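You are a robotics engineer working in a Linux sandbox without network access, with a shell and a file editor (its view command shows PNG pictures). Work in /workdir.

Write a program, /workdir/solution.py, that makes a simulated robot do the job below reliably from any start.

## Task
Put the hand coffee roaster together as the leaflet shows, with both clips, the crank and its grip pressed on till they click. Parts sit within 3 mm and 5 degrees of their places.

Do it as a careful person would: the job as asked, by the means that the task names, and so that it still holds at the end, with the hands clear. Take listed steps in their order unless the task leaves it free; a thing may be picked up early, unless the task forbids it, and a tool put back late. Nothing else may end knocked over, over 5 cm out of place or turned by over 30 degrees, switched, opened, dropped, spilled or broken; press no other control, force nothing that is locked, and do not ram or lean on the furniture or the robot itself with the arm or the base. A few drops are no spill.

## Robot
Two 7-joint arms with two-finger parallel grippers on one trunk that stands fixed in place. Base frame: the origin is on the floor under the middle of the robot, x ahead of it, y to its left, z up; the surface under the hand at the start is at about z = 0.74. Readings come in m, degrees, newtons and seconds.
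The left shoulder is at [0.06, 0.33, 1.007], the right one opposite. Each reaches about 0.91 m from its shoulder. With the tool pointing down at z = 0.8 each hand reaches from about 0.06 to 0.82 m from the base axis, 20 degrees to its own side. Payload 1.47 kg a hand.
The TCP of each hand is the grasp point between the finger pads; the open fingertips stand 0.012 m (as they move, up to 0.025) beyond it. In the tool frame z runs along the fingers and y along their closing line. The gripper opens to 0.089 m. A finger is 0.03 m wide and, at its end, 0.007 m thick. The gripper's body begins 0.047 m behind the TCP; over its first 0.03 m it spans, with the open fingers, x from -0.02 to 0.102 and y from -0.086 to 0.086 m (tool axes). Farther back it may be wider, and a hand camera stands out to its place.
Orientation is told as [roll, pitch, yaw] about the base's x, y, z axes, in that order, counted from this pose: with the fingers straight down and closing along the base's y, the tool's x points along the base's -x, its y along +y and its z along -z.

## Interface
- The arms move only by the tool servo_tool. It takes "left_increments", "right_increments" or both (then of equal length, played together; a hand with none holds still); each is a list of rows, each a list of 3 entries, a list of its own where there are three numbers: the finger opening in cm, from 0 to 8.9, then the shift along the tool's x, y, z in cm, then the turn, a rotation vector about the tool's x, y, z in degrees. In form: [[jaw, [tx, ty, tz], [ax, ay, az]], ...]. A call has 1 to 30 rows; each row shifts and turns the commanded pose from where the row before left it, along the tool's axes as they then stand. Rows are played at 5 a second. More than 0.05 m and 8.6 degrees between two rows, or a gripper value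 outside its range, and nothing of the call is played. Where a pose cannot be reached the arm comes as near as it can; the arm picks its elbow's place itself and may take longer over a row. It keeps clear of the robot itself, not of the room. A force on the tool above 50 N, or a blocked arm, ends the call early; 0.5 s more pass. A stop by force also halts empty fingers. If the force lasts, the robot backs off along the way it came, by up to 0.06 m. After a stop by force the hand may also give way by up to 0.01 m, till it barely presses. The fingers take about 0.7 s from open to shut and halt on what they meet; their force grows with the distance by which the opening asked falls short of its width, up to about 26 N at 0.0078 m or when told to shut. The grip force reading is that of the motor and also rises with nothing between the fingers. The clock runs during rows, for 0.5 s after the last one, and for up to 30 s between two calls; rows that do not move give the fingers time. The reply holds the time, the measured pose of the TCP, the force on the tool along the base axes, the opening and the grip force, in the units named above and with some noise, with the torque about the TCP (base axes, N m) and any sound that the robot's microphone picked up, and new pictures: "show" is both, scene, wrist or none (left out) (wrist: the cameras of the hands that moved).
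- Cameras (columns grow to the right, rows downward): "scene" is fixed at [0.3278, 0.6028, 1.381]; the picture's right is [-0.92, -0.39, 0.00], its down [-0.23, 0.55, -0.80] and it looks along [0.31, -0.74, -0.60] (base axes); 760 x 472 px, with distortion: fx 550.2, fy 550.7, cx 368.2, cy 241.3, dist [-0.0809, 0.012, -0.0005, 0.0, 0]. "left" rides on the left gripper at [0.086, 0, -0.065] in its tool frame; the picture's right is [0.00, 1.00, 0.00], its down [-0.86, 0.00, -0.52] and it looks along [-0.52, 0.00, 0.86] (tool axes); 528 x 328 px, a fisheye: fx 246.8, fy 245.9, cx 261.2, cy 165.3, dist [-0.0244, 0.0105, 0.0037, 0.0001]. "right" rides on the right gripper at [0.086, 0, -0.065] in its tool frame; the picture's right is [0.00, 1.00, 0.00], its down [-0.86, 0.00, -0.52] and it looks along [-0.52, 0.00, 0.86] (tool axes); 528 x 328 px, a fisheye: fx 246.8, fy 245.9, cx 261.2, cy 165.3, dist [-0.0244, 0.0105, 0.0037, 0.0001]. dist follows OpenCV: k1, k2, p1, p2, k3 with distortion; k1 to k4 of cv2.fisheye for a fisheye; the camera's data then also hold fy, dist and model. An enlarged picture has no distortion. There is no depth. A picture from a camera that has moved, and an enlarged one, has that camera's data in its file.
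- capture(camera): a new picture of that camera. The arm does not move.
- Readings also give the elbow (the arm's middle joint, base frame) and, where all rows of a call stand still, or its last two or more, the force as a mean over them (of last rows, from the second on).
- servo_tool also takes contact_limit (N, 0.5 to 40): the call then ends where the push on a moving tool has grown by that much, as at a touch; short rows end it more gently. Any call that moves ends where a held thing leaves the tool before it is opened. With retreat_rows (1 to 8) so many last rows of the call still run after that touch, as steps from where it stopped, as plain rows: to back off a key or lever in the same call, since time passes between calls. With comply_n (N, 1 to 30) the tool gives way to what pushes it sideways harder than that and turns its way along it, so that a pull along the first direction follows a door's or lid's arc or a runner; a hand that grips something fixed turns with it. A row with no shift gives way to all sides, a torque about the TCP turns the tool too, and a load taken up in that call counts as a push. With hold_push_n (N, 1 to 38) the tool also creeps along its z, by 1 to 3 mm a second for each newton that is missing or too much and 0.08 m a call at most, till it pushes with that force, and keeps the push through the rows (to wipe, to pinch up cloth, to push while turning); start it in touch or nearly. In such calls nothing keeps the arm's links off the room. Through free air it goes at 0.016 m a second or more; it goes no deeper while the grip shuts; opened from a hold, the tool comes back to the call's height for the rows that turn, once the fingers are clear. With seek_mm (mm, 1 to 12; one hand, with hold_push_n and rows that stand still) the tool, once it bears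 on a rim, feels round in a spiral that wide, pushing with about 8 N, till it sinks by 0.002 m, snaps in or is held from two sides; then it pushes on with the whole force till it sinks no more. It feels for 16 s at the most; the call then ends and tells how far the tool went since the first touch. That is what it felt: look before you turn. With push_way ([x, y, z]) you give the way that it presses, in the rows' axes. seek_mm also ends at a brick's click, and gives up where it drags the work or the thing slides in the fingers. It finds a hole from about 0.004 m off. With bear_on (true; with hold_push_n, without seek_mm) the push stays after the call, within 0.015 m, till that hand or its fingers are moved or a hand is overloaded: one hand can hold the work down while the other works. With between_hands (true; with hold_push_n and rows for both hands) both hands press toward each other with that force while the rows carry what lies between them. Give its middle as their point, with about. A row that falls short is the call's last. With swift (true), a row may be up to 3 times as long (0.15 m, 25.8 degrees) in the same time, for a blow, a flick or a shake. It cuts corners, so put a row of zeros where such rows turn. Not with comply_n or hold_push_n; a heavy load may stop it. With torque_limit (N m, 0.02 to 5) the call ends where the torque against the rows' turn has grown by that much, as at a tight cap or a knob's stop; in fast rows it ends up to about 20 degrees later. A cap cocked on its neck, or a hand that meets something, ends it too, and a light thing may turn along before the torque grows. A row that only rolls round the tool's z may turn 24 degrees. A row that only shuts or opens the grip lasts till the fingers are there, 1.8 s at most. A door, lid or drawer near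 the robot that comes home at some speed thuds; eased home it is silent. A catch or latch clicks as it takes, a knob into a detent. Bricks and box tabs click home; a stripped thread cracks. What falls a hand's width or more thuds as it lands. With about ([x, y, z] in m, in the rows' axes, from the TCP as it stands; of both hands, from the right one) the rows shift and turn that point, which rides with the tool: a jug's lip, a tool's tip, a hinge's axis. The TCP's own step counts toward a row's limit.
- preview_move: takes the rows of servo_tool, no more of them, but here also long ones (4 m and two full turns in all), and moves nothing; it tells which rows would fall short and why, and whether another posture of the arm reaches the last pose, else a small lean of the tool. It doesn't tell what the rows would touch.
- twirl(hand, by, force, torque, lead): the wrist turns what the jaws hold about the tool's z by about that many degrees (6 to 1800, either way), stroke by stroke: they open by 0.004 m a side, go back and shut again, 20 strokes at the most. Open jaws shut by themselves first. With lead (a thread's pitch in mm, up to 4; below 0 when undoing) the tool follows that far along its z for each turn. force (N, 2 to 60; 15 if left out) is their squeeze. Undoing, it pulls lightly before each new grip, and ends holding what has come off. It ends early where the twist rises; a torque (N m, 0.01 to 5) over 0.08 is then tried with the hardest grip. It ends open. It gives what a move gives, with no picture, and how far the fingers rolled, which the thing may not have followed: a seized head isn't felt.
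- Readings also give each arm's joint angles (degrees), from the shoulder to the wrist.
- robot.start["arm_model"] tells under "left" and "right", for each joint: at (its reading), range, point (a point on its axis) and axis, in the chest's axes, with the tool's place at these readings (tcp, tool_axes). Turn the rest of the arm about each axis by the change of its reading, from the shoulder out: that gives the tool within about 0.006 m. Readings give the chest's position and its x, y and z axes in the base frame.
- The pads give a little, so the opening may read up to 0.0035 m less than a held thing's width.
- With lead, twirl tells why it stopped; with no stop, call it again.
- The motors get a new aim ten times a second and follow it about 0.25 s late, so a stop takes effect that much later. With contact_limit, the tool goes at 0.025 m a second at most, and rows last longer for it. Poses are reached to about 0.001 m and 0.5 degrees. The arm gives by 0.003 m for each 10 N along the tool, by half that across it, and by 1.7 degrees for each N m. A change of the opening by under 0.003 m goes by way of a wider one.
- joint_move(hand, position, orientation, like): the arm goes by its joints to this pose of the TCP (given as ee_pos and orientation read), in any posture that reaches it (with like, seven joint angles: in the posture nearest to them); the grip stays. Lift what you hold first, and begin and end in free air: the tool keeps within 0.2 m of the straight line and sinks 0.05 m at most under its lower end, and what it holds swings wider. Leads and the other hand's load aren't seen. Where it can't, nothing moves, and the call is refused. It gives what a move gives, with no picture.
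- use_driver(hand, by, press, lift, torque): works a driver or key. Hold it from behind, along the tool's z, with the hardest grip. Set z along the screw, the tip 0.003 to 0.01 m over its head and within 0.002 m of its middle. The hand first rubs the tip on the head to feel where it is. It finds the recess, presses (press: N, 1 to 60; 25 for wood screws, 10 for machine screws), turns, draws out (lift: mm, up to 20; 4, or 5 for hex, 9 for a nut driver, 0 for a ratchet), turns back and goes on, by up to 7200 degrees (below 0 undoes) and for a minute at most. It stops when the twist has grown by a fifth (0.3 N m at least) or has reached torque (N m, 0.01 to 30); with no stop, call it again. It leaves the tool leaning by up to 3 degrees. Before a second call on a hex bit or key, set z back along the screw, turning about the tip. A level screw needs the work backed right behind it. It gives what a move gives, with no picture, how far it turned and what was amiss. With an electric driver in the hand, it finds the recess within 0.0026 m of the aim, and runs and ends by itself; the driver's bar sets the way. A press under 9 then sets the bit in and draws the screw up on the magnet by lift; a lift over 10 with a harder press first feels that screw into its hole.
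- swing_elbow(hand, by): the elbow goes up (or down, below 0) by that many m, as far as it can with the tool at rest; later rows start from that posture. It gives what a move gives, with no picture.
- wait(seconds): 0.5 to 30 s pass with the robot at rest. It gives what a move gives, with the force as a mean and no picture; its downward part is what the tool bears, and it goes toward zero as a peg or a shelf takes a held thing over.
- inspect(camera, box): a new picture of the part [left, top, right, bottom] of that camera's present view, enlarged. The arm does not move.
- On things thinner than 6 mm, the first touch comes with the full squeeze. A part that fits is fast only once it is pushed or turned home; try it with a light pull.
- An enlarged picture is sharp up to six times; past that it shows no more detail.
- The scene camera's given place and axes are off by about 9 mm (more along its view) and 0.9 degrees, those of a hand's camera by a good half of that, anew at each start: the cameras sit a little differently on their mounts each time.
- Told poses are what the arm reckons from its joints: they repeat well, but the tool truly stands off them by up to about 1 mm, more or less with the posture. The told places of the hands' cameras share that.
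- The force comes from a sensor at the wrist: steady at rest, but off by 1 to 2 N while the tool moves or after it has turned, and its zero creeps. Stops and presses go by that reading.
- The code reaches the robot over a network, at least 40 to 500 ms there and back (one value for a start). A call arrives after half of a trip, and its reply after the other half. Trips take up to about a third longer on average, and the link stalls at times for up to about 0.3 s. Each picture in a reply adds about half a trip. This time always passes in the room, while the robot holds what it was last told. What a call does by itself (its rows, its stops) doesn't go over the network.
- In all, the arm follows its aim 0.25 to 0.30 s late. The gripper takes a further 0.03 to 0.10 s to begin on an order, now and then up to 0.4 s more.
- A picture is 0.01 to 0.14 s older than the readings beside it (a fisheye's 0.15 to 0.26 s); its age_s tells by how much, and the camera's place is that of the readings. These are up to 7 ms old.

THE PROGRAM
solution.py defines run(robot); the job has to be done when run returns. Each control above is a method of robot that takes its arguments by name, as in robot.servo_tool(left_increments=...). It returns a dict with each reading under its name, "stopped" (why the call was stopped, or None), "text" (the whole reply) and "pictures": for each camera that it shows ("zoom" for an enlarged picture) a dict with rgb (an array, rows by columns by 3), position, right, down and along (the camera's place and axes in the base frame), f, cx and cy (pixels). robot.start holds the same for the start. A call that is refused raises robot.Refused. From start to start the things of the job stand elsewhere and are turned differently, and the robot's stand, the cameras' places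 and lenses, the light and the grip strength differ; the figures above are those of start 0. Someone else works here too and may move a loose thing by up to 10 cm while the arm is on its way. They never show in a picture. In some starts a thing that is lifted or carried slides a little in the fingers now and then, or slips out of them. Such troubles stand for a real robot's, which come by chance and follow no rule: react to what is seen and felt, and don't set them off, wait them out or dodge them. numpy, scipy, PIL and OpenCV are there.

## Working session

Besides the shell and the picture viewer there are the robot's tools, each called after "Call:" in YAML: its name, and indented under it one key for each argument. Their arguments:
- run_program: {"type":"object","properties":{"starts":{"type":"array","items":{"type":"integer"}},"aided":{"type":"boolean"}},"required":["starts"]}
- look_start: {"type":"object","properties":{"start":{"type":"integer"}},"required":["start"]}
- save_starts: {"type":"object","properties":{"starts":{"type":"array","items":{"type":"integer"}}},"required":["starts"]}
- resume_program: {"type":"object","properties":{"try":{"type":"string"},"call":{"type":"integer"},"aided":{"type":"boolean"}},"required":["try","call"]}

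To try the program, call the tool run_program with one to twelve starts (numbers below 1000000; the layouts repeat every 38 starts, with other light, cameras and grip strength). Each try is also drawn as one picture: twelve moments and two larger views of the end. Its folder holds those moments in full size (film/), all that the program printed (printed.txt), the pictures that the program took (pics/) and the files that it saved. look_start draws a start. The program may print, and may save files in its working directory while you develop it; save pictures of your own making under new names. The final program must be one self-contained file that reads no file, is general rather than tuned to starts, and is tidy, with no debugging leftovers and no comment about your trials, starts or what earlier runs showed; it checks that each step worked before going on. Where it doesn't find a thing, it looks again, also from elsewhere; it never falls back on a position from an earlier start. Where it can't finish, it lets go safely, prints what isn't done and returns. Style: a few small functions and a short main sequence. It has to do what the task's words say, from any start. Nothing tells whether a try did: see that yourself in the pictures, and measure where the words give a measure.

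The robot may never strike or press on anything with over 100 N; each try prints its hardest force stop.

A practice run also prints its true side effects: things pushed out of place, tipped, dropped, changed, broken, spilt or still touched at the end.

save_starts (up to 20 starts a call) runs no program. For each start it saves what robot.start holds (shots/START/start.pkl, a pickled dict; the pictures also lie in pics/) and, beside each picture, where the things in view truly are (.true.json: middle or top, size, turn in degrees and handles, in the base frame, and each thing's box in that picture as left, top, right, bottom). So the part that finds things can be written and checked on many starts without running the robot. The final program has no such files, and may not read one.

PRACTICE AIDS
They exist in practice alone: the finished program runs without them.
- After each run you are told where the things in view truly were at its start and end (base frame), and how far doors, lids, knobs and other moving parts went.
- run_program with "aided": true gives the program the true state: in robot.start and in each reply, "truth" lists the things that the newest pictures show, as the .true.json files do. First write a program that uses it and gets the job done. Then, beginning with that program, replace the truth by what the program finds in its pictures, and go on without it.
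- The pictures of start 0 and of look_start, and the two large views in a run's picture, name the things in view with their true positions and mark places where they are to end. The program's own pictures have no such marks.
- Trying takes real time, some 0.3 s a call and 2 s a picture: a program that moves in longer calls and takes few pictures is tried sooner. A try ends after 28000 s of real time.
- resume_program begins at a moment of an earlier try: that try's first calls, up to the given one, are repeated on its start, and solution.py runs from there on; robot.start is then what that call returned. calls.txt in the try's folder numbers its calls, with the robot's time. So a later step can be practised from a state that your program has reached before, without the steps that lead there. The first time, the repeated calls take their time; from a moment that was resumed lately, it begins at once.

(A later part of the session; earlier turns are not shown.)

```bash
cd /workdir && cat src/d_find.py src/d_hunt.py src/g_look.py
```

```text
# ---------------------------------------------------------------- finding parts

CORNER, CELL, CELLS, WAYS = np.array([230.0, -470.0]), 1.5, (492, 630), 8
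XS, YS = np.meshgrid(*[start + CELL * np.arange(count) for start, count in zip(CORNER, CELLS)])


def cells_at(points):
    return np.clip(((points[..., :2] - CORNER) / CELL + 0.5).astype(int), 0, np.subtract(CELLS, 1))


def value_under(points, chart):
    cells = cells_at(points)
    return chart[cells[..., 1], cells[..., 0]]


def distances(things):
    """A chart of how far it is to the nearest of these things."""
    taken = np.zeros(CELLS[::-1], np.uint8)
    for thing in things:
        cv2.fillConvexPoly(taken, cv2.convexHull(cells_at(thing.corners).astype(np.int32)), 1)
    return CELL * np.minimum(distance_to(taken), 1e3)


def charted(view, image, border=cv2.BORDER_CONSTANT):
    """An image of this view as it falls on the table."""
    table = view.camera[:3, :3].T @ np.c_[np.eye(3)[:, :2] * CELL, np.r_[CORNER, TABLE] - view.eye]
    lens = np.array([[view.f, 0, view.centre[0]], [0, view.f, view.centre[1]], [0, 0, 1]])
    return cv2.warpPerspective(image, lens @ table, CELLS, flags=cv2.INTER_LINEAR | cv2.WARP_INVERSE_MAP, borderMode=border)


def edge_charts(view, colour, others, blur):
    """For each of several directions: the edges beside this colour, as bytes about 128; zero for what is out of sight."""
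    tone, shown = charted(view, view.tone, cv2.BORDER_REPLICATE), charted(view, 1 - view.mask([*others, *view.limbs]))
    shown[[0, -1]] = shown[:, [0, -1]] = 0
    warmth = cv2.blur(tone[..., 0] - tone[..., 2], (2, 2))
    warmer = warmth - cv2.medianBlur(np.clip(100 * warmth + 100, 0, 255).astype(np.uint8), 51) / 100 + 1
    gate = shown * (0.3 + 0.7 * cv2.dilate(cv2.inRange(warmer, *colour), np.ones((3, 3))) / np.float32(255))
    products = slope_products(tone, 0.7)
    charts = [cv2.GaussianBlur(saturate(across(products, np.cos(a), np.sin(a)) / 1.5) * gate, (0, 0), blur / CELL)
              for a in np.pi * np.arange(WAYS, dtype=np.float32) / WAYS]
    return np.array([(127 * (chart - 0.7 * cv2.blur(chart, (int(6 * blur),) * 2)) + 128.5) * shown for chart in charts], np.uint8)


def votes(shape, poses, xs, ys, eye, charts):
    """For each pose at each place on this grid, and each quarter of its outline: the edges there, and the share in sight."""
    middles = apply(poses, shape.middle[None])
    ways = np.einsum('aji,aj->ai', poses[:, :3, :3], unit(eye - middles[:, 0] - (xs.mean(), ys.mean(), 0)))
    points, tangents = np.stack([shape.sketch(*way) for way in np.round(5 * ways).tolist()], axis=1)
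    points, tangents = apply(poses, points), tangents @ poses[:, :3, :3].swapaxes(1, 2)
    order = np.arctan2(*(points - middles).T[:2]).T.argsort(1)[..., None]
    points, tangents = [np.take_along_axis(values, order, 1) for values in (points, tangents)]
    normals = np.cross(tangents, points + (xs.mean(), ys.mean(), 0) - eye)
    way = np.round(np.arctan2(normals[..., 1], normals[..., 0]) / np.pi * WAYS).astype(int) % WAYS
    gain = (eye[2] - TABLE) / (eye[2] - points[..., 2:])
    i, j = [np.clip(((points[..., k, None] + grid - eye[k]) * gain + eye[k] - CORNER[k]) / CELL + 0.5, 0, CELLS[k] - 1).astype(int)
            for k, grid in enumerate((xs, ys))]
    rows = (way[..., None] * CELLS[1] + j) * CELLS[0]
    taken = charts.take(i[..., None] + rows[..., None, :]).reshape(len(poses), 4, 16, len(xs), len(ys))
    total, shown = taken.sum(2, np.int16), (taken > 0).sum(2, np.int16)
    return np.array([(total - 128 * shown) / 127, shown], np.float32) / 16


def sightings(views, shape, poses, others, allowed):
    """Shifts these poses of the shape all over the allowed cells, and gives those that the views show best."""
    step, found = max(2, shape.radius / 18), []
    charts = [edge_charts(view, shape.colour, others, step / 2) for view in views]
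    for x, y in product(np.arange(XS.min(), XS.max(), 18 * step), np.arange(YS.min(), YS.max(), 18 * step)):
        xs, ys = x + step * np.arange(18), y + step * np.arange(18)
        places = np.dstack(np.meshgrid(xs, ys, indexing='ij'))
        seeing = [(view.eye, chart) for view, chart in zip(views, charts) if value_under(places, chart[0]).any()]
        if seeing and value_under(places, allowed).any():
            edges, shown = sum(votes(shape, poses, xs, ys, *seen) for seen in seeing)
            scores = (np.maximum(edges, 0) / (shown + 0.3)).prod(1) * value_under(places, allowed)
            k, i, j = np.unravel_index(scores.argmax(), scores.shape)
            found.append((scores.max(), shift(xs[i], ys[j]) @ poses[k]))
    found = np.array([pose for _, pose in sorted(found, key=lambda entry: -entry[0])]).reshape(-1, 4, 4)
    middles = apply(found, shape.middle[None])[:, 0]
    return list(found[~np.tril(cdist(middles, middles) < 3 * step, -1).any(1)])


def appraise(views, thing, others, reach=3, tilt=0):
    """How well the views bear out the thing within reach of its pose, and the pose that fits them best."""
    twist = 0 if thing.shape.round and abs(thing.pose[2, 2]) > 0.99 else 150 / thing.shape.radius
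    spread, freedom = (reach, reach, 0, 0, 0, twist), (2, 2, 0.3 + tilt / 3, tilt, tilt, twist / 2)
    thing = thing.moved(register(views, [thing], others, spread, freedom)[0])
    fits = [register([view], [thing], others, (2, 2, 0, 0, 0, 0), (1.5, 1.5, 0, 0, 0, twist / 4)) for view in views]
    scores, weights = np.transpose([(0, 1), *[likeness(view, thing.moved(motion), others)
                                              for view, (motion, support) in zip(views, fits) if support]])
    return scores @ weights / (weights.sum() + 0.15 * weights.max()), thing.pose


@lru_cache
def attitudes(part):
    """The turns that lay the part on each face that it can rest on, the most upright first."""
    planes, centre, faces = hull_planes(ConvexHull(part.corners)), part.points.mean(0), []
    for *normal, level in planes[planes[:, 2].argsort()]:
        foot = centre - np.multiply(normal, normal @ centre + level)
        if (planes @ (*foot, 1)).max() < 0.01 and all(angle(part.symmetries[:, :3, :3] @ normal, face).min() > 10 for face in faces):
            faces.append(np.array(normal))
    return [frame(axes=Rotation.align_vectors((0, 0, -1), face)[0].as_matrix()) for face in faces[:6]]


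def centred(shape, attitude):
    """The shape's pose when it lies on the table in this attitude, with its middle over the origin."""
    return shift(*-apply(attitude, shape.middle)[:2], TABLE - apply(attitude, shape.corners)[:, 2].min()) @ attitude


def turned(shape, attitude):
    """That pose at all headings."""
    turns = len(shape.symmetries) if abs(attitude[2, 2]) > 0.99 else 1
    step = np.degrees(1.3 * max(2, shape.radius / 18) / shape.radius)
    return np.array([turn(z=yaw) @ centred(shape, attitude) for yaw in np.arange(0, 360 / turns if turns < ROUND else 1, step)])


def level(pose):
    """The pose set down flat on the table."""
    return shift(*pose[:2, 3], TABLE) @ turn(z=heading(pose))


def warmths(views, things):
    """A chart of the least warmth of colour that any view shows past these things."""
    charts = [np.where(charted(view, 1 - cv2.dilate(view.mask([*things, *view.limbs]), np.ones((9, 9)))),
                       cv2.blur(charted(view, view.warmth, cv2.BORDER_REPLICATE), (3, 3)), np.nan) for view in views]
    return np.fmin.reduce(charts)


def leaflet_slopes(warmth):
    """A chart of the heights of the two leaflets, which lean side by side at the back and are warmer than the table."""
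    level = np.nanpercentile(warmth, 30)
    slopes = np.tanh(100 * np.nan_to_num(np.gradient(cv2.GaussianBlur(np.clip(warmth, level, level + 0.4), (0, 0), 1.5))))
    rim = np.array([(0, y, 0, 0, 1) for y in range(0, 420, 5)] + [(x, y, 0, 1 - y / 210, 0) for x in range(0, 60, 3) for y in (0, 420)])
    places, found = np.array(list(product(range(740, 921, 3), range(-450, -80, 4), (0,)))), []
    for yaw in range(-6, 7):
        points = places[:, None] + apply(turn(z=yaw), rim[:, :3])
        scores = value_under(points, slopes[0]) @ rim[:, 3] + value_under(points, slopes[1]) @ rim[:, 4]
        found.append((scores.max(), shift(*places[scores.argmax()]) @ turn(z=yaw)))
    best = max(found, key=first)[1]
    x, y, _ = np.moveaxis(apply(inv(best), np.dstack([XS, YS, 0 * XS])), -1, 0)
    x = np.where(y > 585, XS - best[0, 3] + 10, np.where(abs(y - 210) < 215, x + 2, x - 120))
    return np.maximum(1.8 * x, 0)


def opened(mask, size):
    return cv2.morphologyEx(mask.astype(np.uint8), cv2.MORPH_OPEN, np.ones((size, size)))


def surroundings(views, things):
    """Charts of the heights of what is not of the kit (leaflets, warm-coloured clutter) and of the open table top."""
    warmth = warmths(views, [])
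    patches = cv2.connectedComponentsWithStats(opened(warmth < np.nanpercentile(warmth, 30) + 0.2, 9))[2][1:]
    near, right = CORNER + CELL * patches[patches[:, 4].argmax(), :2] + 15
    slopes, table = leaflet_slopes(warmth), (XS > near) & (YS > right)
    clutter = opened((warmths(views, things) > 0.2) & (distances(things) > 14) & table, 4)
    return (TABLE + np.maximum(np.where(clutter, 50, 1.5), slopes)).astype(np.float32), table & (slopes == 0)


def has_label(views, base):
    """How much brighter than the rest of that side the place of the FRONT label is."""
    xs, zs = np.meshgrid(np.arange(-45, 45.1, 0.5), np.arange(3, 7.1, 0.5))
    points, marks = apply(base, np.dstack([xs, np.full(xs.shape, -46.5), zs])), [0.0]
    for view in views:
        if angle(unit(view.eye - points[0, 90]), -base[:3, 1]) < 78:
            light = sample(view.tone, view.pixels(points))[..., 1].mean(0)
            marks.append(light[abs(xs[0]) < 12].mean() - np.median(light[abs(xs[0]) > 18]))
    return max(marks)


def has_shaft(views, drum):
    """How well the views show the long end of the drum's shaft where this pose of the drum puts it."""
    end, body = Thing(Shape(*DRUM.solids[3:]), drum), Thing(Shape(*DRUM.solids[:3]), drum)
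    return np.mean([register([view], [end], [body], (2, 2, 0, 0, 0, 0), (1, 1, 1, 0, 0, 0))[1] for view in views])


# ---------------------------------------------------------------- finding a part that has fallen

def edge_places(view, points, tangents):
    """The direction, row and column at which the view shows each of these points of edges."""
    (x, y, z), (u, v, w) = np.moveaxis(points, -1, 0), np.moveaxis(tangents, -1, 0)
    way = (np.arctan2(x * w - u * z, v * z - y * w) * (WAYS / np.pi) + WAYS + 0.5).astype(int) % WAYS
    return way, *[np.clip(view.f * side / np.maximum(z, 1) + centre + 0.5, 0, size - 1).astype(int)
                  for side, centre, size in zip((y, x), view.centre[::-1].tolist(), view.size)]


def new_edges(view, colour, others):
    """For each of several directions: an image of the edges beside this colour that the known things do not account for."""
    (points, tangents), warmth, shown = view.edges(others), cv2.blur(view.warmth, (3, 3)), 1 - view.mask(view.limbs)
    suits = cv2.inRange(warmth - np.percentile(warmth[shown > 0], 30), colour[0], colour[1] + 0.1)
    shown = cv2.erode(shown, np.ones((7, 7))) * (0.4 + 0.6 * cv2.dilate(suits, np.ones((7, 7))) / np.float32(255))
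    known = np.zeros((WAYS, *view.size), bool)
    known[edge_places(view, apply(inv(view.camera), points), tangents @ view.camera[:3, :3])] = True
    known = maximum_filter(known, (3, *[2 * round(view.f / 187) + 1] * 2), mode='wrap')
    return [saturate(across(view.slopes(1.0), np.cos(a), np.sin(a)) / 1.5) * shown * np.float32(1 - 0.8 * old)
            for a, old in zip(np.pi * np.arange(WAYS, dtype=np.float32) / WAYS, known)]


def softened(images, blur):
    return np.array([cv2.GaussianBlur(image, (0, 0), blur) - 0.7 * cv2.blur(image, (int(6 * blur + 8),) * 2) for image in images])


def fitness(shape, poses, view, images):
    """How well the outline of the shape in each pose lies on the edges of these images."""
    poses = (inv(view.camera) @ poses).astype(np.float32)
    ways = np.einsum('aji,aj->ai', poses[:, :3, :3], unit(-apply(poses, shape.middle[None])[:, 0]))
    codes, which = np.unique((np.round(5 * ways).astype(int) + 5) @ (121, 11, 1), return_inverse=True)
    sketches = np.array([shape.sketch(c // 121 - 5, c // 11 % 11 - 5, c % 11 - 5)[:, ::2] for c in codes.tolist()], np.float32)
    points, tangents = (sketches[which] @ poses[:, None, :3, :3].swapaxes(2, 3)).swapaxes(0, 1)
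    return images[edge_places(view, points + poses[:, None, :3, 3], tangents)].mean(1)


def rested(shape, poses, floors):
    """The poses raised or lowered till the shape lies on what is under it; the floors bound that from both sides."""
    points = apply(poses, shape.props)
    poses[:, 2, 3] += np.clip(0, *[(value_under(points, floor) - points[..., 2]).max(1) for floor in floors])
    return poses


def best_of_each(keys, scores, quota):
    """The indices of the best few among those that share a key, the best first."""
    order = np.lexsort((-scores, keys))
    order = order[np.arange(len(order)) - np.searchsorted(keys[order], keys[order]) < quota]
    return order[np.argsort(-scores[order])]


def hunt(views, shape, others, heights, allowed, centre, spread):
    """Poses of any attitude in which the views may show the shape; guesses about the centre are bred and sifted."""
    rng, middle, size = np.random.default_rng(), shift(*shape.middle), shape.radius
    edges, floors = [new_edges(view, shape.colour, others) for view in views], (-widened(-heights, 4) - 1.5, widened(heights, 3) - 1.5)
    lying = np.concatenate([turned(shape, attitude) for attitude in attitudes(shape)])[:, :3, :3]

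    def guesses(places):
        poses = nudges(np.c_[places, np.zeros_like(places)])
        tilts = rng.normal(size=places.shape) * rng.choice((0, 0, 12, 25, 100, 100), (len(places), 1))
        poses[:, :3, :3] = Rotation.from_rotvec(tilts, degrees=True).as_matrix() @ rng.choice(lying, len(places))
        return poses @ inv(middle)

    poses = guesses(rng.normal(centre, (spread, spread, 40), (60000, 3)))
    for grain, count, fresh in ((0.12, 1500, 20000), (0.08, 1000, 20000), (0.055, 500, 10000), (0.035, 250, 0), (0.02, 120, 0)):
        images = [softened(some, size * grain * view.f / 280) for some, view in zip(edges, views)]
        for _ in range(3):
            poses = np.concatenate([rested(shape, some, floors) for some in batches(poses, 2000)])
            scores = np.concatenate([sum(fitness(shape, some, *seen) for seen in zip(views, images)) for some in batches(poses, 2000)])
            middles = apply(poses, shape.middle[None])[:, 0]
            scores *= value_under(middles, allowed) / (1 + (norm((middles - centre)[:, :2], axis=1) / (3.5 * spread)) ** 2)
            cells = (middles[:, :2] // (size / 2)) @ (1e3, 1)
            turns = np.round(2.5 * poses[:, :3, 2 * shape.round:3].reshape(len(poses), -1))
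            keep = best_of_each(cells + turns @ np.sqrt(np.arange(turns.shape[1]) + 1.5) % 1, scores, 1)
            keep = keep[best_of_each(cells[keep], scores[keep], 7 * count / spread)][:count]
            best, parents = poses[keep], np.repeat(poses[keep], 15000 // len(keep), 0)
            steps = rng.normal(size=(len(parents), 6)) * rng.uniform(0.2, 1.5, (len(parents), 1)) * grain * np.repeat((size, 80), 3)
            poses = np.concatenate([best, parents @ middle @ nudges(steps) @ inv(middle),
                                    guesses(rng.choice(middles[keep], fresh) + rng.normal(size=(fresh, 3)) * size / 5)])
    return best.astype(float)


def distinct(shape, poses, apart):
    """The poses without those that are nearly the same as an earlier one."""
    points, kept = apply(poses[:, None] @ shape.symmetries, shape.props), []
    for k, some in enumerate(points):
        if all(norm(some - points[j, 0], axis=-1).max(1).min() > apart for j in kept):
            kept.append(k)
    return poses[kept]


def recognise(views, shape, others, poses, guesses):
    """The score and pose of the one among these poses that the views bear out best; likely guesses count for more."""
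    def merit(entry):
        return (entry[0] - 0.15) * np.sqrt(sum(len(view.edges([Thing(shape, entry[1])], others)[0]) for view in views))

    found = [appraise(views, Thing(shape, pose), others, 2, 5) for pose in distinct(shape, poses, 0.3 * shape.radius)[:10]]
    found += [(1.15 * score, pose) for score, pose in (appraise(views, Thing(shape, guess), others, 5) for guess in guesses)]
    score, pose = max(found, key=merit)
    pose = max((pose @ flip for flip in shape.flips), key=lambda pose: pose[2, 2])
    return score, shift(z=max(TABLE - apply(pose, shape.corners)[:, 2].min(), 0)) @ pose


# ---------------------------------------------------------------- getting to know the table

SURE, LIKELY, GOOD, FAINT = 0.52, 0.42, 0.36, 0.2


def fit_fingers(views, depth):
    """The support, the camera's correction and the matched points for a fit to the fingers that begins at this depth."""
    for view in views:
        view.correct(shift(z=depth))
    camera, shots = views[0].camera, [(view, *view.edges(view.limbs[:2])) for view in views]
    rough = best_trial(shots, camera, (15, 15, 0, 0, 0, 0), (0.9, 0.9, 1))
    x, support = fit_edges(shots, lambda x, _: rough @ camera @ nudge(x) @ inv(camera), (3, 3, 3, 0.4, 0.4, 0.4),
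                           (8, 6, 4, 3, 2, 1.5, 1.5))
    motion = rough @ camera @ nudge(x) @ inv(camera)
    matches = [(view, points[::4], view.pixels(apply(motion, points[::4]))) for view, points, _ in shots]
    return support, shift(z=depth) @ inv(camera) @ inv(motion) @ camera, matches


def calibrate_on_fingers(hand):
    """Finds how the camera sits on its mount from the look of the fingers."""
    views = []
    for opening, radius in ((40, 36), (WIDE, 62)):
        hand.set_opening(opening)
        views.append(hand.look(apply(hand.pose, (0, 0, fingertip(opening) - 14)), radius))
    _, hand.correction, hand.matches = max((fit_fingers(views, depth) for depth in range(-24, 25, 3)), key=first)


def calibrate_on_base(bench, hand):
    """Refines the camera's mount, and the base's pose, from views of the base's four sides."""
    base, matches = bench.base, []
    eyes = apply(base.pose, [(0, -135, 225), (110, 0, 225), (0, 135, 225), (-110, 0, 225)])
    for view in (views := tour(bench, hand, eyes, base.middle, 105)):
        motion, support = register([view], [base], bench.things, (7, 7, 0, 0, 0, 2), (3, 3, 3, 0.5, 0.5, 1))
        points = view.edges([base], bench.things)[0][::8]
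        if support > 0.35:
            matches.append((view, points, view.pixels(apply(motion, points))))
    if len(matches) < max(2, len(views) - 1):
        raise Trouble('the base is not where it was')

    def misses(x):
        errors = [x / (5, 5, 5, 0.6, 0.6, 0.6, 5, 5, 0.5, 3)]
        for seen, pose in ((hand.matches, np.eye(4)), (matches, base.pose @ shift(*x[6:9]) @ turn(z=x[9]) @ inv(base.pose))):
            for view, points, pixels in seen:
                view.correct(hand.correction @ nudge(x[:6]))
                errors.append((view.pixels(apply(pose, points)) - pixels).ravel() * 2 / np.sqrt(len(points)))
        return np.concatenate(errors)

    x = least_squares(misses, np.zeros(10), loss='soft_l1', f_scale=0.3).x
    hand.correction, base.pose = hand.correction @ nudge(x[:6]), level(base.pose @ shift(*x[6:9]) @ turn(z=x[9]))
    return views


def overlook(bench, hand, x, y, spin):
    """A wide view of the table about this point."""
    pose = hand.spun(shift(x, y, 1050) @ DOWN, spin)
    for _ in range(2):
        pose = hand.spun(shift(*(x, y) + 70 * pose[:2, 0], 1050) @ DOWN, spin)
    while np.isinf(hand.strain(pose)):
        pose = hand.spun(shift(*pose[:2, 3] + 20 * unit((400, 200 * hand.sign) - pose[:2, 3]), 1050) @ DOWN, spin)
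    travel(bench, hand, pose)
    return hand.look(apply(pose, (-70, 0, 310)), 185)


def survey(bench, spin):
    views = []
    for hand in bench.hands:
        park(bench, bench.other(hand))
        for x, y in ((430, 280), (690, 280), (690, 80), (430, 80)):
            with suppress(Trouble):
                views.append(overlook(bench, hand, x, y * hand.sign, -spin * hand.sign))
    return views


def look_around(bench, point, radius):
    """Views of the point from about three sides, by the nearer of the empty hands and if need be by the other."""
    middle, views = np.array([min(point[0], 700), point[1], TABLE]), []
    for hand in sorted(bench.hands, key=lambda hand: -hand.sign * point[1]):
        eyes = [middle + apply(turn(z=yaw), (110, 0, 280)) for yaw in (70, 180, 290)]
        eyes = [eye for eye in eyes if all(norm(eye - view.eye) > 60 for view in views)]
        views += [] if hand.held else tour(bench, hand, eyes, point, radius)
    return views


def find(bench, thing, views, poses):
    """The score and pose with which the views show the thing standing on the table, looking closer if in doubt."""
    shape, others = bench.whole(thing), bench.rest(bench.family(thing))
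    sighted = sightings(views, shape, poses, others, bench.table & (distances(others) > 6))
    found = sorted((appraise(views, Thing(shape, pose), others) for pose in sighted[:int(1 + 200 / shape.radius)]),
                   key=first, reverse=True)
    if found and found[0][0] < SURE:
        rivals, found = [Thing(shape, pose) for score, pose in found[:4] if score > max(0.8 * found[0][0], FAINT)], []
        while rivals:
            point = rivals[0].middle
            close = look_around(bench, point, shape.radius + 35)
            found += [appraise(close, rival, others) for rival in rivals if norm(rival.middle - point) < 20]
            rivals = [rival for rival in rivals if norm(rival.middle - point) >= 20]
    return max(found, key=first, default=(0, None))


def take_stock(bench):
    """Finds all parts of the kit, looking again from other sides while one is missing."""
    views, missing = [], list(KIT)
    for spin, least in ((160, GOOD), (90, 0.3), (-90, FAINT)):
        views += survey(bench, spin)
        bench.ground, bench.table = surroundings(views, bench.things)
        for part in list(missing):
            thing, known = Thing(part, np.eye(4)), bench.things
            bench.things = [*known, thing, *[Thing(held, pose, thing) for held, pose in part.load]]
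            score, pose = find(bench, thing, views, turned(bench.whole(thing), np.eye(4)))
            if score > least:
                bench.carry(thing, pose)
                missing.remove(part)
            else:
                bench.things = known
        if not missing:
            break
    else:
        raise Trouble('not found: ' + ', '.join(part.name for part in missing))
    bench.base, drum = bench.one(BASE), bench.one(DRUM)
    bench.ground, bench.table = surroundings(views, bench.things)
    views = look_around(bench, drum.middle, 110)
    drum.pose = appraise(views, drum, bench.things, 8)[1]
    drum.pose = max((drum.pose, drum.pose @ turn(z=180)), key=lambda pose: has_shaft(views, pose))


def confirm(bench, view, thing):
    """Corrects the pose of a thing that is to be picked up, and of its holder, from a close view."""
    root, just_located = thing.holder or thing, bench.located
    score, pose = appraise([view], Thing(bench.whole(root), root.pose), bench.rest(bench.family(root)), 3 if just_located is root else 8)
    bench.located = None
    if score > FAINT:
        bench.carry(root, pose)
    elif just_located is not root:
        raise Trouble(f'the {thing.shape.name} is not where it was')


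def find_again(bench, thing, views):
    """The score and pose with which the views show a thing that still stands upright."""
    shape = bench.whole(thing)
    found = appraise(views, Thing(shape, thing.pose), bench.rest(bench.family(thing)), 8)
    poses = turned(shape, np.eye(4))
    poses = poses[poses[:, :3, 0] @ thing.pose[:3, 0] > 0] if thing is bench.base else poses
    return found if found[0] > LIKELY else max(found, find(bench, thing, views, poses), key=first)


def find_fallen(bench, thing, views, centre, guesses):
    """The score and pose with which close views show the thing in any attitude, at the likeliest places of these views."""
    shape, others, heights, found = thing.shape, bench.rest([thing]), bench.heights([thing]), [(0, None)]
    guessed = [appraise(views, Thing(shape, guess), others, 8) for guess in guesses]
    poses = [*[pose for score, pose in sorted(guessed, key=first, reverse=True) if score > GOOD],
             *hunt(views, shape, others, heights, bench.table, centre, 70)]
    places = apply(np.array(poses), shape.middle[None])[:, 0]
    for place in places[~np.tril(cdist(places, places) < 15 + shape.radius / 3, -1).any(1)][:3]:
        if max(found, key=first)[0] < LIKELY and (close := look_around(bench, place, shape.radius + 35)):
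            near = [pose for _, pose in guessed if norm(apply(pose, shape.middle) - place) < 25]
            found.append(recognise(close, shape, others, hunt(close, shape, others, heights, bench.table, place, 10), near))
    return max(found, key=first)


def locate(bench, thing, guesses=()):
    """Finds a thing again that has been moved or has fallen: round where it was, and then ever farther off."""
    can_fall = thing.shape.pinches and thing is not bench.base
    guesses, found = [guess for guess in (thing.pose, thing.origin, *guesses) if guess is not None], [(0, None)]
    centres = sorted(product((390, 540, 690), range(-320, 321, 160)), key=lambda centre: norm(thing.middle[:2] - centre))
    for tries, centre in enumerate([thing.middle[:2], *centres]):
        centre, least = np.r_[centre, TABLE + 20], max(GOOD - 0.02 * tries, 0.25)
        views = look_around(bench, centre, 150)
        if views and (thing.origin is None or not can_fall):
            found.append(find_again(bench, thing, views))
        if views and can_fall and max(found, key=first)[0] < LIKELY:
            found.append(find_fallen(bench, thing, views, centre, guesses))
        score, pose = max(found, key=first)
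        if score > least:
            bench.located = thing
            return bench.carry(thing, pose)
    raise Lost(f'the {thing.shape.name} is lost')
```

```bash
cd /workdir && cat src/z_dev.py | cut -c1-220
```

```text
# ================================================================ DEV ONLY
import pickle, time, sys, os, traceback, io
np.set_printoptions(precision=1, suppress=True, linewidth=200)
_LOG = open('log.txt', 'w')
_S = {'n': 0, 'v': 0, 't': 0.0, 'truth': {}, 'bench': None}


def _log(*a):
    print(f"[{_S['n']} t={_S['t']:.0f} cpu={time.process_time():.0f}]", *a, file=_LOG, flush=True)


def _dropping(robot, kw):
    """Practice only: opens the fingers in mid-air after so many rows, to try the recovery."""
    key, left = _S['drop']
    rows = kw.get(key)
    if not rows or rows[0][0] > 0 or 'contact_limit' in kw:
        _S['drop'] = None if rows else _S['drop']
        return robot.servo_tool(**kw)
    if left >= len(rows):
        _S['drop'] = key, left - len(rows)
        return robot.servo_tool(**kw)
    _S['drop'] = None
    hand = _S['bench'].hands[key[0] == 'r']
    rows = [[min(hand.width / 10 + 0.8, 8.9) if k >= left else 0, *row[1:]] for k, row in enumerate(rows[:left + 2])]
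    robot.servo_tool(**{key: rows})
    reply = dict(robot.servo_tool(**{key: [[0, [0, 0, 0], [0, 0, 0]]] * 2}))
    reply['stopped'] = 'dropped for practice'
    _log('  DROPPED FOR PRACTICE')
    return reply


class _Proxy:
    def __init__(self, robot):
        self._r, self.start, self.Refused = robot, robot.start, robot.Refused
        self._truth(robot.start)

    def _truth(self, reply):
        _S['now'] = reply.get('truth') or _S.get('now')
        for t in reply.get('truth') or []:
            _S['truth'].setdefault(t['name'], []).append((_S['n'], t['centre'], t.get('yaw'), t.get('tilt')))

    def __getattr__(self, name):
        def call(**kw):
            try:
                reply = _dropping(self._r, kw) if name == 'servo_tool' and _S.get('drop') else getattr(self._r, name)(**kw)
            except Exception as e:
                _S['n'] += 1
                _log(name, 'EXC', repr(e))
                raise
            _S['n'] += 1
            _S['t'] = reply.get('time_s', _S['t'])
            self._truth(reply)
            side = 'left' if 'left_increments' in kw or kw.get('hand') == 'left' or kw.get('camera') == 'left' else 'right'
            opts = {k: v for k, v in kw.items() if 'increments' not in k and k not in ('like', 'position', 'orientation')}
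            if name != 'inspect':
                rows = kw.get(f'{side}_increments') or []
                g = lambda k: np.array(reply.get(f'{side}_{k}'))
                extra = [l for l in reply['text'].split('\n') if l and not l.startswith(('left_', 'right_', 'time_s', 'chest', 'truth'))]
                extra = [l.replace('the commanded pose', '#').split('#')[0] for l in extra if 'joints allow' not in l]
                _S.setdefault('calls', []).append((_S['n'], name, side, rows, opts, reply['stopped'], g('ee_pos'), g('orientation')))
                _log(name[:5], side[0], len(rows), opts or '', 'p', 1000 * g('ee_pos'), g('orientation'), 'F', g('ft_force'),
                     'gap %.1f' % (1000 * g('finger_gap')), g('finger_force'), 'q', g('joint angles').round(), 'STOP' if reply['stopped'] else '', ' | '.join(extra)[:400])
            return reply
        return call


def _overlay(view, things, others, motion):
    im = (255 * (view.picture['rgb'][..., ::-1] / 255.) ** 0.7).astype(np.uint8).copy()
    for ts, colour in ((things, (255, 120, 0)), ([t.moved(motion) for t in things], (0, 0, 255))):
        p, _ = view.edges(ts, [o for o in others if o not in things])
        for u in view.pixels(p)[::2]:
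            cv2.circle(im, tuple(int(round(a * 16)) for a in u), 9, colour, -1, cv2.LINE_AA, 4)
    return im


_register = register


def register(views, things, others, spread, freedom, pivot=None):
    motion, support = _register(views, things, others, spread, freedom, pivot)
    who = sys._getframe(1).f_code.co_name
    if who in ('seen_grasp', 'check_seated', 'recentre', 'calibrate_on_base') or who == 'tie' and len(views) > 1:
        _S['v'] += 1
        piv = shift(*things[0].middle)
        if views:
            _log('  REG', _S['v'], who, things[0].shape.name, len(things), 'moved', offset(inv(piv) @ motion @ piv), 'at', apply(motion, things[0].middle), 'sup %.2f' % support)
            cv2.imwrite(f"reg{_S['v']:03d}.jpg", np.hstack([cv2.resize(_overlay(v, things, others, motion), (528, 528)) for v in views[:2]]))
    return motion, support


_look = Hand.look
_VIEWS = open('views.pkl', 'wb')


def _look2(self, point, radius):
    view = _look(self, point, radius)
    pic = dict(view.picture)
    pic['rgb'] = cv2.imencode('.png', pic['rgb'])[1]
    b = _S['bench']
    pickle.dump(dict(n=_S['n'], who=sys._getframe(1).f_code.co_name, side=self.side, pic=pic, gap=self.gap, correction=self.correction, grasp=self.grasp,
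                     held=b.things.index(self.held) if self.held in b.things else None, truth=_S['now'], tag=_S.get('tag'),
                     things=[(t.shape.name, t.pose.copy(), b.things.index(t.holder) if t.holder else None) for t in b.things]), _VIEWS)
    _VIEWS.flush()
    return view


Hand.look = _look2
_bench_init = Bench.__init__


def _bench_init2(self, robot):
    _bench_init(self, robot)
    _S['bench'] = self


Bench.__init__ = _bench_init2
_PARTS = {p.name: p for p in (*KIT, STAND, SHIELD, DRUM)}


def _snapshot(tag):
    _S['dropped'] = False
    b = _S['bench']
    state = dict(things=[(t.shape.name, t.pose, b.things.index(t.holder) if t.holder else None) for t in b.things], astray=[t.astray for t in b.things], ground=b.ground.astype(np.float16), table=b.table,
                 corr=[h.correction for h in b.hands], opening=[h.opening for h in b.hands], n=_S['n'], tag=tag)
    pickle.dump(state, open(f"state{_S['n']:04d}.pkl", 'wb'))
    _log('=====', tag)


def _restore(robot, path):
    state, b = pickle.load(open(path, 'rb')), Bench(robot)
    b.things = [Thing(_PARTS[n], p) for n, p, _ in state['things']]
    for t, (_, _, h) in zip(b.things, state['things']):
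        t.holder = None if h is None else b.things[h]
    for t, a in zip(b.things, state['astray']):
        t.astray = a
    b.base, b.ground, b.table = b.one(BASE), state['ground'].astype(np.float32), state['table']
    for h, c, o in zip(b.hands, state['corr'], state['opening']):
        h.correction, h.opening = c, o
    _S['n'] = state['n']
    return b, state['tag']


def _traced(f, before=None, after=None):
    def g(*a, **k):
        if before:
            before(*a, **k)
        out = f(*a, **k)
        if after:
            after(out, *a, **k)
        return out
    return g


_NAMES = {'base': BASE, 'pan': PAN, 'cup': CUP, 'wick': WICK, 'flame': RING, 'lid': LID, 'stand': STAND, 'shield': SHIELD, 'bearing': BEARING,
          'steel drum': DRUM, 'crank grip': GRIP, 'keeper clip': CLIP, 'roaster crank': CRANK}


def _true(part):
    out = []
    for t in _S['now'] or []:
        if 'mill' not in t['name'] and any(k in t['name'] and p is part for k, p in _NAMES.items()):
            c = 1000 * np.array(t['centre'])
            thing = Thing(part, shift(*c) @ turn(z=t['yaw'] + 90 * (part is DRUM)) @ shift(*-part.middle))
            thing.tilt = abs(t['tilt'] - 90 * (part is DRUM))
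            out.append(thing)
    return out


def _tell_truth(bench, thing):
    c = _true(thing.shape)
    if c:
        t = min(c, key=lambda t: norm(t.middle - thing.middle))
        _log('  TRUE', thing.shape.name, 'minus believed', t.middle - thing.middle, 'tilt', t.tilt, 'yaw', round(heading(t.pose)), round(heading(thing.pose)))


def _trouble(self, text):
    Exception.__init__(self, text)
    _log('  TROUBLE', '<'.join(f.name for f in traceback.extract_stack()[-2:-7:-1] if f.name != 'g'), ':', text)
    print(_S['n'], text)


Trouble.__init__ = _trouble
_appraise = appraise


def appraise(views, thing, others, reach=3, tilt=0):
    score, pose = _appraise(views, thing, others, reach, tilt)
    who = [f.name for f in traceback.extract_stack()[-2:-6:-1] if f.name[0] != '<' and f.name != 'g'][0]
    if who != 'recognise' and (who != 'find' or len(views) < 4 or score > 0.27):
        _S['v'] += 1
        _log('  APP', _S['v'], who, thing.shape.name, len(views), 'views %.2f at' % score, apply(pose, thing.shape.middle), 'up %.2f' % pose[2, 2], 'moved', apply(pose, thing.shape.middle) - thing.middle)
        if 0 < len(views) < 4:
            cv2.imwrite(f"reg{_S['v']:03d}.jpg", np.hstack([cv2.resize(_overlay(v, [thing], others, pose @ inv(thing.pose)), (528, 528)) for v in views[:2]]))
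    return score, pose


check_seated = _traced(check_seated, None, lambda o, b, h, s, t: _log('  astray', t.astray))
insert = _traced(insert, None, lambda o, b, h, s: _log('  inserted; short %.1f' % o, 'clicked', h.clicked))
align = _traced(align, None, lambda o, b, h, s: _log('  GOAL', o[:3, 3], offset(o @ DOWN)[3:], 'slide', offset(h.grasp @ inv(h.taken))))
locate = _traced(locate, lambda b, t, *a: _log('  LOCATE', t.shape.name, t.middle, 'true', [(c.middle, c.tilt) for c in _true(t.shape)]), lambda o, b, t, *a: _tell_truth(b, t))


def _recognised(out, views, shape, others, poses, guesses):
    _S['v'] += 1
    thing = Thing(shape, out[1])
    _log('  RECOGNISED', _S['v'], shape.name, '%.2f' % out[0], thing.middle, 'tilt %.0f' % angle(out[1][:3, 2], np.array([0, 0, 1])), len(guesses), 'guesses')
    cv2.imwrite(f"reg{_S['v']:03d}.jpg", np.hstack([cv2.resize(_overlay(v, [thing], others, np.eye(4)), (528, 528)) for v in views[:2]]))


recognise = _traced(recognise, None, _recognised)
set_down = _traced(set_down, lambda b, h, spot: _log('  SETDOWN', h.held.shape.name, spot[:3, 3], 'tilt %.0f' % angle(spot[:3, 2], np.array([0, 0, 1]))))
hand_over = _traced(hand_over, lambda b, t, g, k: _log('  HANDOVER', t.shape.name, g.hand.side, g.width, k.width), lambda o, b, t, *a: _tell_truth(b, t))
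shove = _traced(shove, lambda b, t, h, p, st: _log('  SHOVE', t.shape.name, h.side, p[:3, 3], p[:3, 2], st[:3, 3]))
fit_part = _traced(fit_part, None, lambda o, b, s, t, a: _tell_truth(b, t))
do_step = _traced(do_step, lambda b, s, *a: _snapshot(([i for i, x in enumerate(LEAFLET) if x is s][0], s.part.name)))
take_stock = _traced(take_stock, None, lambda o, b: [(_log('  stock', t.shape.name, t.middle, round(heading(t.pose))), _tell_truth(b, t)) for t in b.things])
set_up_base = _traced(set_up_base, None, lambda o, b, a: _log('  corr', [offset(h.correction).round(2).tolist() for h in b.hands], 'base', b.base.pose[:3, 3], heading(b.base.pose)))
pick_up = _traced(pick_up, lambda b, t, c: _log('  plan', t.shape.name, c.hand.side, 'w', c.width, 'grasp', offset(inv(c.grasp) @ DOWN), 'posture', np.array(c.hand.posture(c.pick))))
take_hold = _traced(take_hold, lambda b, h, p, w: _log('  TAKE_HOLD', h.side, w, p[:3, 3], p[:3, 2], 'lid', b.one(LID).astray, 'drum', b.one(DRUM).astray))
recentre = _traced(recentre, None, lambda o, b, p, *a: (_log('  CENTRED', p.name, b.one(p).astray), _tell_truth(b, b.one(p))))
_RNG = np.random.default_rng()
_close_on = close_on


def close_on(hand, pose, width, *a):
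    _close_on(hand, pose, width, *a)
    if sys._getframe(1).f_code.co_name == 'pick_up' and width not in (56, 82.2) and not _S.get('dropped') and _RNG.random() < _S.get('chance', 0):
        _S['dropped'] = True
        _S['drop'] = f'{hand.side}_increments', int(_RNG.integers(1, 24))


_run = run


def run(robot):
    robot = _Proxy(robot)
    try:
        if _RESUME:
            bench, (k, _) = _restore(robot, _RESUME)
            for step in LEAFLET[k:_UNTIL]:
                do_step(bench, step)
        else:
            _run(robot)
    except Exception:
        print(traceback.format_exc()[-900:])
    finally:
        pickle.dump(_S['truth'], open('truth.pkl', 'wb'))
        pickle.dump(_S.get('calls'), open('calls.pkl', 'wb'))
        _log('END')
```

```bash
cd /workdir && cat src/b_parts.py; ls *.py | tr '\n' ' '; ls runs | tr '\n' ' '
```

```text
# ---------------------------------------------------------------- the kit

# Colours: by how much, at least and at most, a part is warmer (red over blue) than the table around it.
ANY, NEUTRAL, WARM = (-9, 9), (0.06, 0.35), (0.25, 9)


class Part(Shape):
    """A kind of part.

    turns: in how many turns about its z it is the same. pinches: where the fingers can take it, as
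    (a pose whose y is the closing line, width). load: the (part, pose) pairs that it holds at first.
    flips: other motions after which its model is the same.
    """

    def __init__(self, name, colour, turns, pinches, solids, load=(), flips=()):
        super().__init__(*solids)
        self.name, self.colour, self.pinches, self.load, self.flips = name, colour, pinches, load, [np.eye(4), *flips]
        self.round = turns > 2
        self.symmetries = np.array([turn(z=360 * k / turns) for k in range(turns)])

    @lru_cache
    def laden(self, *load):
        """This part and the (part, place) pairs that it holds, as one part; places as the six numbers of nudge()."""
        solids = [solid.moved(nudge(place)) for part, place in load for solid in part.solids]
        return Part(self.name, self.colour, 1, [], [*self.solids, *solids]) if load else self


ROUND, ACROSS, OUTWARD, ENDWISE = 24, turn(z=90), turn(y=90), turn(x=90)
BASE = Part('base', ANY, 1, [(shift(z=18), 82.2)],
            [box(158.6, 93, (0.5, 10)),
             *mirrored(box((52.7, 57.3), 82.2, (10, 27.4)), box((66.5, 70.9), 82.2, (10, 27.4)), x=True),
             *mirrored(box((57.3, 66.5), (36.6, 41.1), (10, 27.4)), x=True, y=True),
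             *mirrored(box(105.4, (30.1, 33.4), (10, 21.6)), box(105.4, (37.4, 41.1), (10, 21.6)), y=True)])
PAN = Part('chaff pan', ANY, 2, [(shift(z=19), 58), (shift(50, 0, 19) @ ACROSS, 2.5)],
           [Solid(box(102.2, 57.6, (0, 22)).corners, box(97.2, 52.6, (4, 22)).corners), disc(51.4, 4, 9.8, bore=47.6)])
CUP = Part('burner cup', WARM, ROUND, [(shift(z=25), 44)], [disc(44, 0, 28, bore=38, floor=3)])
WICK = Part('wick', NEUTRAL, ROUND, [(shift(z=14), 32.8)], [lathed((30.6, 0), (32.8, 2.4), (32.8, 17))])
RING = Part('flame ring', NEUTRAL, ROUND, [(shift(z=12), 43.8)],
            [disc(34.5, 0, 6, bore=25), disc(43.8, 6, 14, bore=25)])
LID = Part('snuffer lid', WARM, ROUND, [(shift(z=18.5), 15.9), (shift(z=7.5), 29.8)],
           [disc(22.6, 0, 6), disc(29.8, 6, 9), disc(11.2, 9, 12), disc(15.9, 12, 20.8)])
STAND = Part('stand', WARM, 2, [(shift(z=109), 8), (shift(z=105) @ ACROSS, 43.6), (shift(z=32) @ ACROSS, 72)],
             [plate([(-36, 0), (36, 0), (36, 40.4), (21.8, 88), (-21.8, 88), (-36, 40.4)], 8),
              *mirrored(box((10.4, 21.8), 8, (88, 112)), x=True)])
SHIELD = Part('wind shield', WARM, 2, [(shift(z=49), 3), (shift(34, 0, 25.8) @ ENDWISE, 51.6)],
              [box(104, 3, (0, 51.6)), *[disc(5.8, -1.5, 1.5).moved(shift(x, 0, 25.8) @ ENDWISE) for x in range(-40, 41, 16)]],
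              flips=[shift(z=51.6) @ turn(x=180)])
BEARING = Part('bearing block', WARM, 2, [(shift(z=12.5), 15), (shift(z=12.5) @ ACROSS, 29.6)],
               [box(20, 14.8, (0, 4.5)),
                *mirrored(plate([(4.9, 4.5), (10, 4.5), (10, 15.1), (6, 15.1), (4.9, 11.1)], 14.8), x=True),
                *mirrored(box((10, 14.6), (4.8, 7.4), (0, 15.1)), x=True, y=True)])
DRUM = Part('drum', ANY, 1, [(turn(x=roll), 56) for roll in (0, -15, 15, -30, 30)],
            [s.moved(turn(y=90)) for s in (disc(56, -48, 48), disc(16, -53, 53), disc(7.8, -73, 72.5),
                                           disc(13, 72.5, 78.7), lathed((6.8, 78.7), (6.8, 90), (4.2, 92)))],
            flips=[turn(x=roll) for roll in range(360)])
CLIP = Part('clip', NEUTRAL, 2, [(shift(z=15) @ ACROSS, 44), (shift(z=15), 15.7)],
            [box(43.6, 15.5, (8.9, 17.8)),
             *mirrored(plate([(4.5, 8.9), (7.75, 8.9), (7.75, 1.6), (5.6, 0), (4.5, 1.6)], 43.6).moved(ACROSS), y=True)])
CRANK = Part('crank', NEUTRAL, 1, [(shift(z=11), 20), (shift(z=11) @ ACROSS, 20), (shift(17.6, 0, 3) @ ACROSS, 55)],
             [disc(19.8, 0, 13.5, bore=7.6), box((9, 45.2), 13.1, (0, 6.2)),
              lathed((7, 6.2), (7, 24.5), (5, 26.3)).moved(shift(38))])
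GRIP = Part('grip', WARM, ROUND, [(shift(z=30), 22), (shift(z=14), 22)],
            [disc(17, 0, 8.2), lathed((17, 8.2), (22, 12), (22, 32.6), (15, 36.5))])
RACK = Part('rack', WARM, 1, [],
            [box(110, (-69, 72), (0, 6)),
             *[box(110, ys, (6, 20)) for ys in ((-69, -59), (-55, -21), (-17, 14.5), (23.5, 52.5), (61.5, 72))]],
            load=[(part, shift(0, y, 6)) for part, y in ((SHIELD, -57), (SHIELD, -19), (STAND, 19), (STAND, 57))])
CRADLE = Part('cradle', ANY, 1, [], mirrored(box(88, (21, 30), (0, 12)), y=True), load=[(DRUM, shift(z=33))])
KIT = (BASE, RACK, CRADLE, PAN, CUP, WICK, RING, LID, GRIP, CRANK, BEARING, BEARING, CLIP, CLIP)


# ---------------------------------------------------------------- the gripper

def rounded(half_width, far, corner, ys):
    arc = np.radians(np.linspace(0, 90, 6))
    return Solid([(side * (half_width - corner + corner * np.cos(a)), y, z + way * corner * np.sin(a))
                  for side in (1, -1) for way, z in ((1, far - corner), (-1, corner - 39.4))
                  for a in arc for y in ys])


FINGER = Shape(rounded(14.65, -2.05, 3, (0, 2.08)), rounded(15.2, 0, 4, (2.08, 7.23)))
KNUCKLE = Shape(Solid([(x, y, z) for x in (-12, 12) for y, z in ((7, -14), (15, -40), (42, -58), (2, -58))]))
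PALM = Shape(box(46, 110, (-150, -47)))
MOUNT = frame((86, 0, -65), Rotation.from_matrix([[0, -.8563, -.5165], [1, 0, 0], [0, -.5165, .8563]]).as_matrix())


def fingertip(gap):
    """How far the fingertips stand beyond the TCP at this opening."""
    return np.sqrt(55 ** 2 - (gap / 2 - 8.9) ** 2) - 28.6


def limbs(tool, gap):
    """The two fingers, their knuckles and the palm."""
    sides = [tool @ turn(z=side) @ shift(0, gap / 2, fingertip(gap)) for side in (0, 180)]
    return [*[Thing(shape, side) for shape in (FINGER, KNUCKLE) for side in sides], Thing(PALM, tool)]


def lattice(xs, ys, zs, step):
    """Points on the faces of a box."""
    ticks = [np.linspace(low, high, int((high - low) / step) + 2) for low, high in (xs, ys, zs)]
    points = np.array(list(product(*ticks)))
    return points[((points == points.min(0)) | (points == points.max(0))).any(1)]


@lru_cache
def gripper(width, opening):
    """Points on the hand, in its own frame, that bound it while it shuts from this opening to this width."""
    finger = np.r_[lattice((-15.2, 15.2), (0, 1), (-39, 0), 5), lattice((-15.2, 15.2), (0, 1), (-58, -46), 8)]
    outside = opening / 2 + np.interp(finger[:, 2], (-58, -39, -14, 0), (42, 16, 7.3, 7.3))
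    finger[:, 1] = width / 2 + finger[:, 1] * (outside - width / 2)
    finger[:, 2] += fingertip(width)
    links = max(opening / 2 + 44, 60)
    return np.concatenate([finger, finger * (1, -1, 1),
                           lattice((-23, 23), (-links, links), (-77, -45), 12),
                           lattice((58, 107), (-28, 28), (-92, -44), 10),
                           lattice((-40, 60), (-62, 62), (-150, -77), 20),
                           lattice((-50, 50), (-50, 50), (-290, -150), 26)]).astype(np.float32)
dev.py dev2.py ds.py judge.py judge2.py lib0.py lint.py mk.py mock.py mont.py prog.py sl.py solution.py t1.py t10.py t11.py t12.py t13.py t14.py t15.py t16.py t17.py t18.py t19.py t2.py t20.py t21.py t22.py t23.py t24.py t25.py t26.py t27.py t28.py t29.py t3.py t30.py t31.py t32.py t33.py t34.py t35.py t36.py t37.py t38.py t39.py t4.py t40.py t41.py t42.py t43.py t44.py t45.py t46.py t47.py t48.py t49.py t5.py t50.py t51.py t52.py t6.py t60.py t61.py t62.py t63.py t64.py t65.py t66.py t67.py t68.py t69.py t7.py t70.py t71.py t72.py t73.py t74.py t8.py t9.py 002_start1 003_start1 004_start1 005_start1 006_start1 007_start0 007_start1 007_start10 007_start3 008_start11 008_start3 008_start9 009_start0 009_start1 009_start11 009_start12 009_start13 009_start2 009_start5 009_start6 009_start8 009_start9 010_start10 010_start14 010_start15 010_start16 010_start17 010_start18 010_start19 010_start3 010_start4 010_start7 010_start8 010_start9 011_start14 011_start15 011_start16 011_start17 011_start18 011_start19 011_start3 011_start4 011_start5 011_start7 011_start8 011_start9 012_start14 012_start2 012_start4 013_start14 013_start4 014_start0 014_start1 014_start10 014_start11 014_start12 014_start2 014_start3 014_start5 014_start6 014_start7 014_start8 014_start9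 015_start0 015_start10 015_start12 015_start13 015_start15 015_start16 015_start17 015_start18 015_start19 015_start2 015_start5 015_start9 016_start0 016_start10 016_start11 016_start12 016_start13 016_start15 016_start16 016_start17 016_start2 016_start5 016_start6 016_start9 017_start1 017_start14 017_start18 017_start19 017_start3 017_start38 017_start4 017_start47 017_start51 017_start55 017_start7 017_start8 
```

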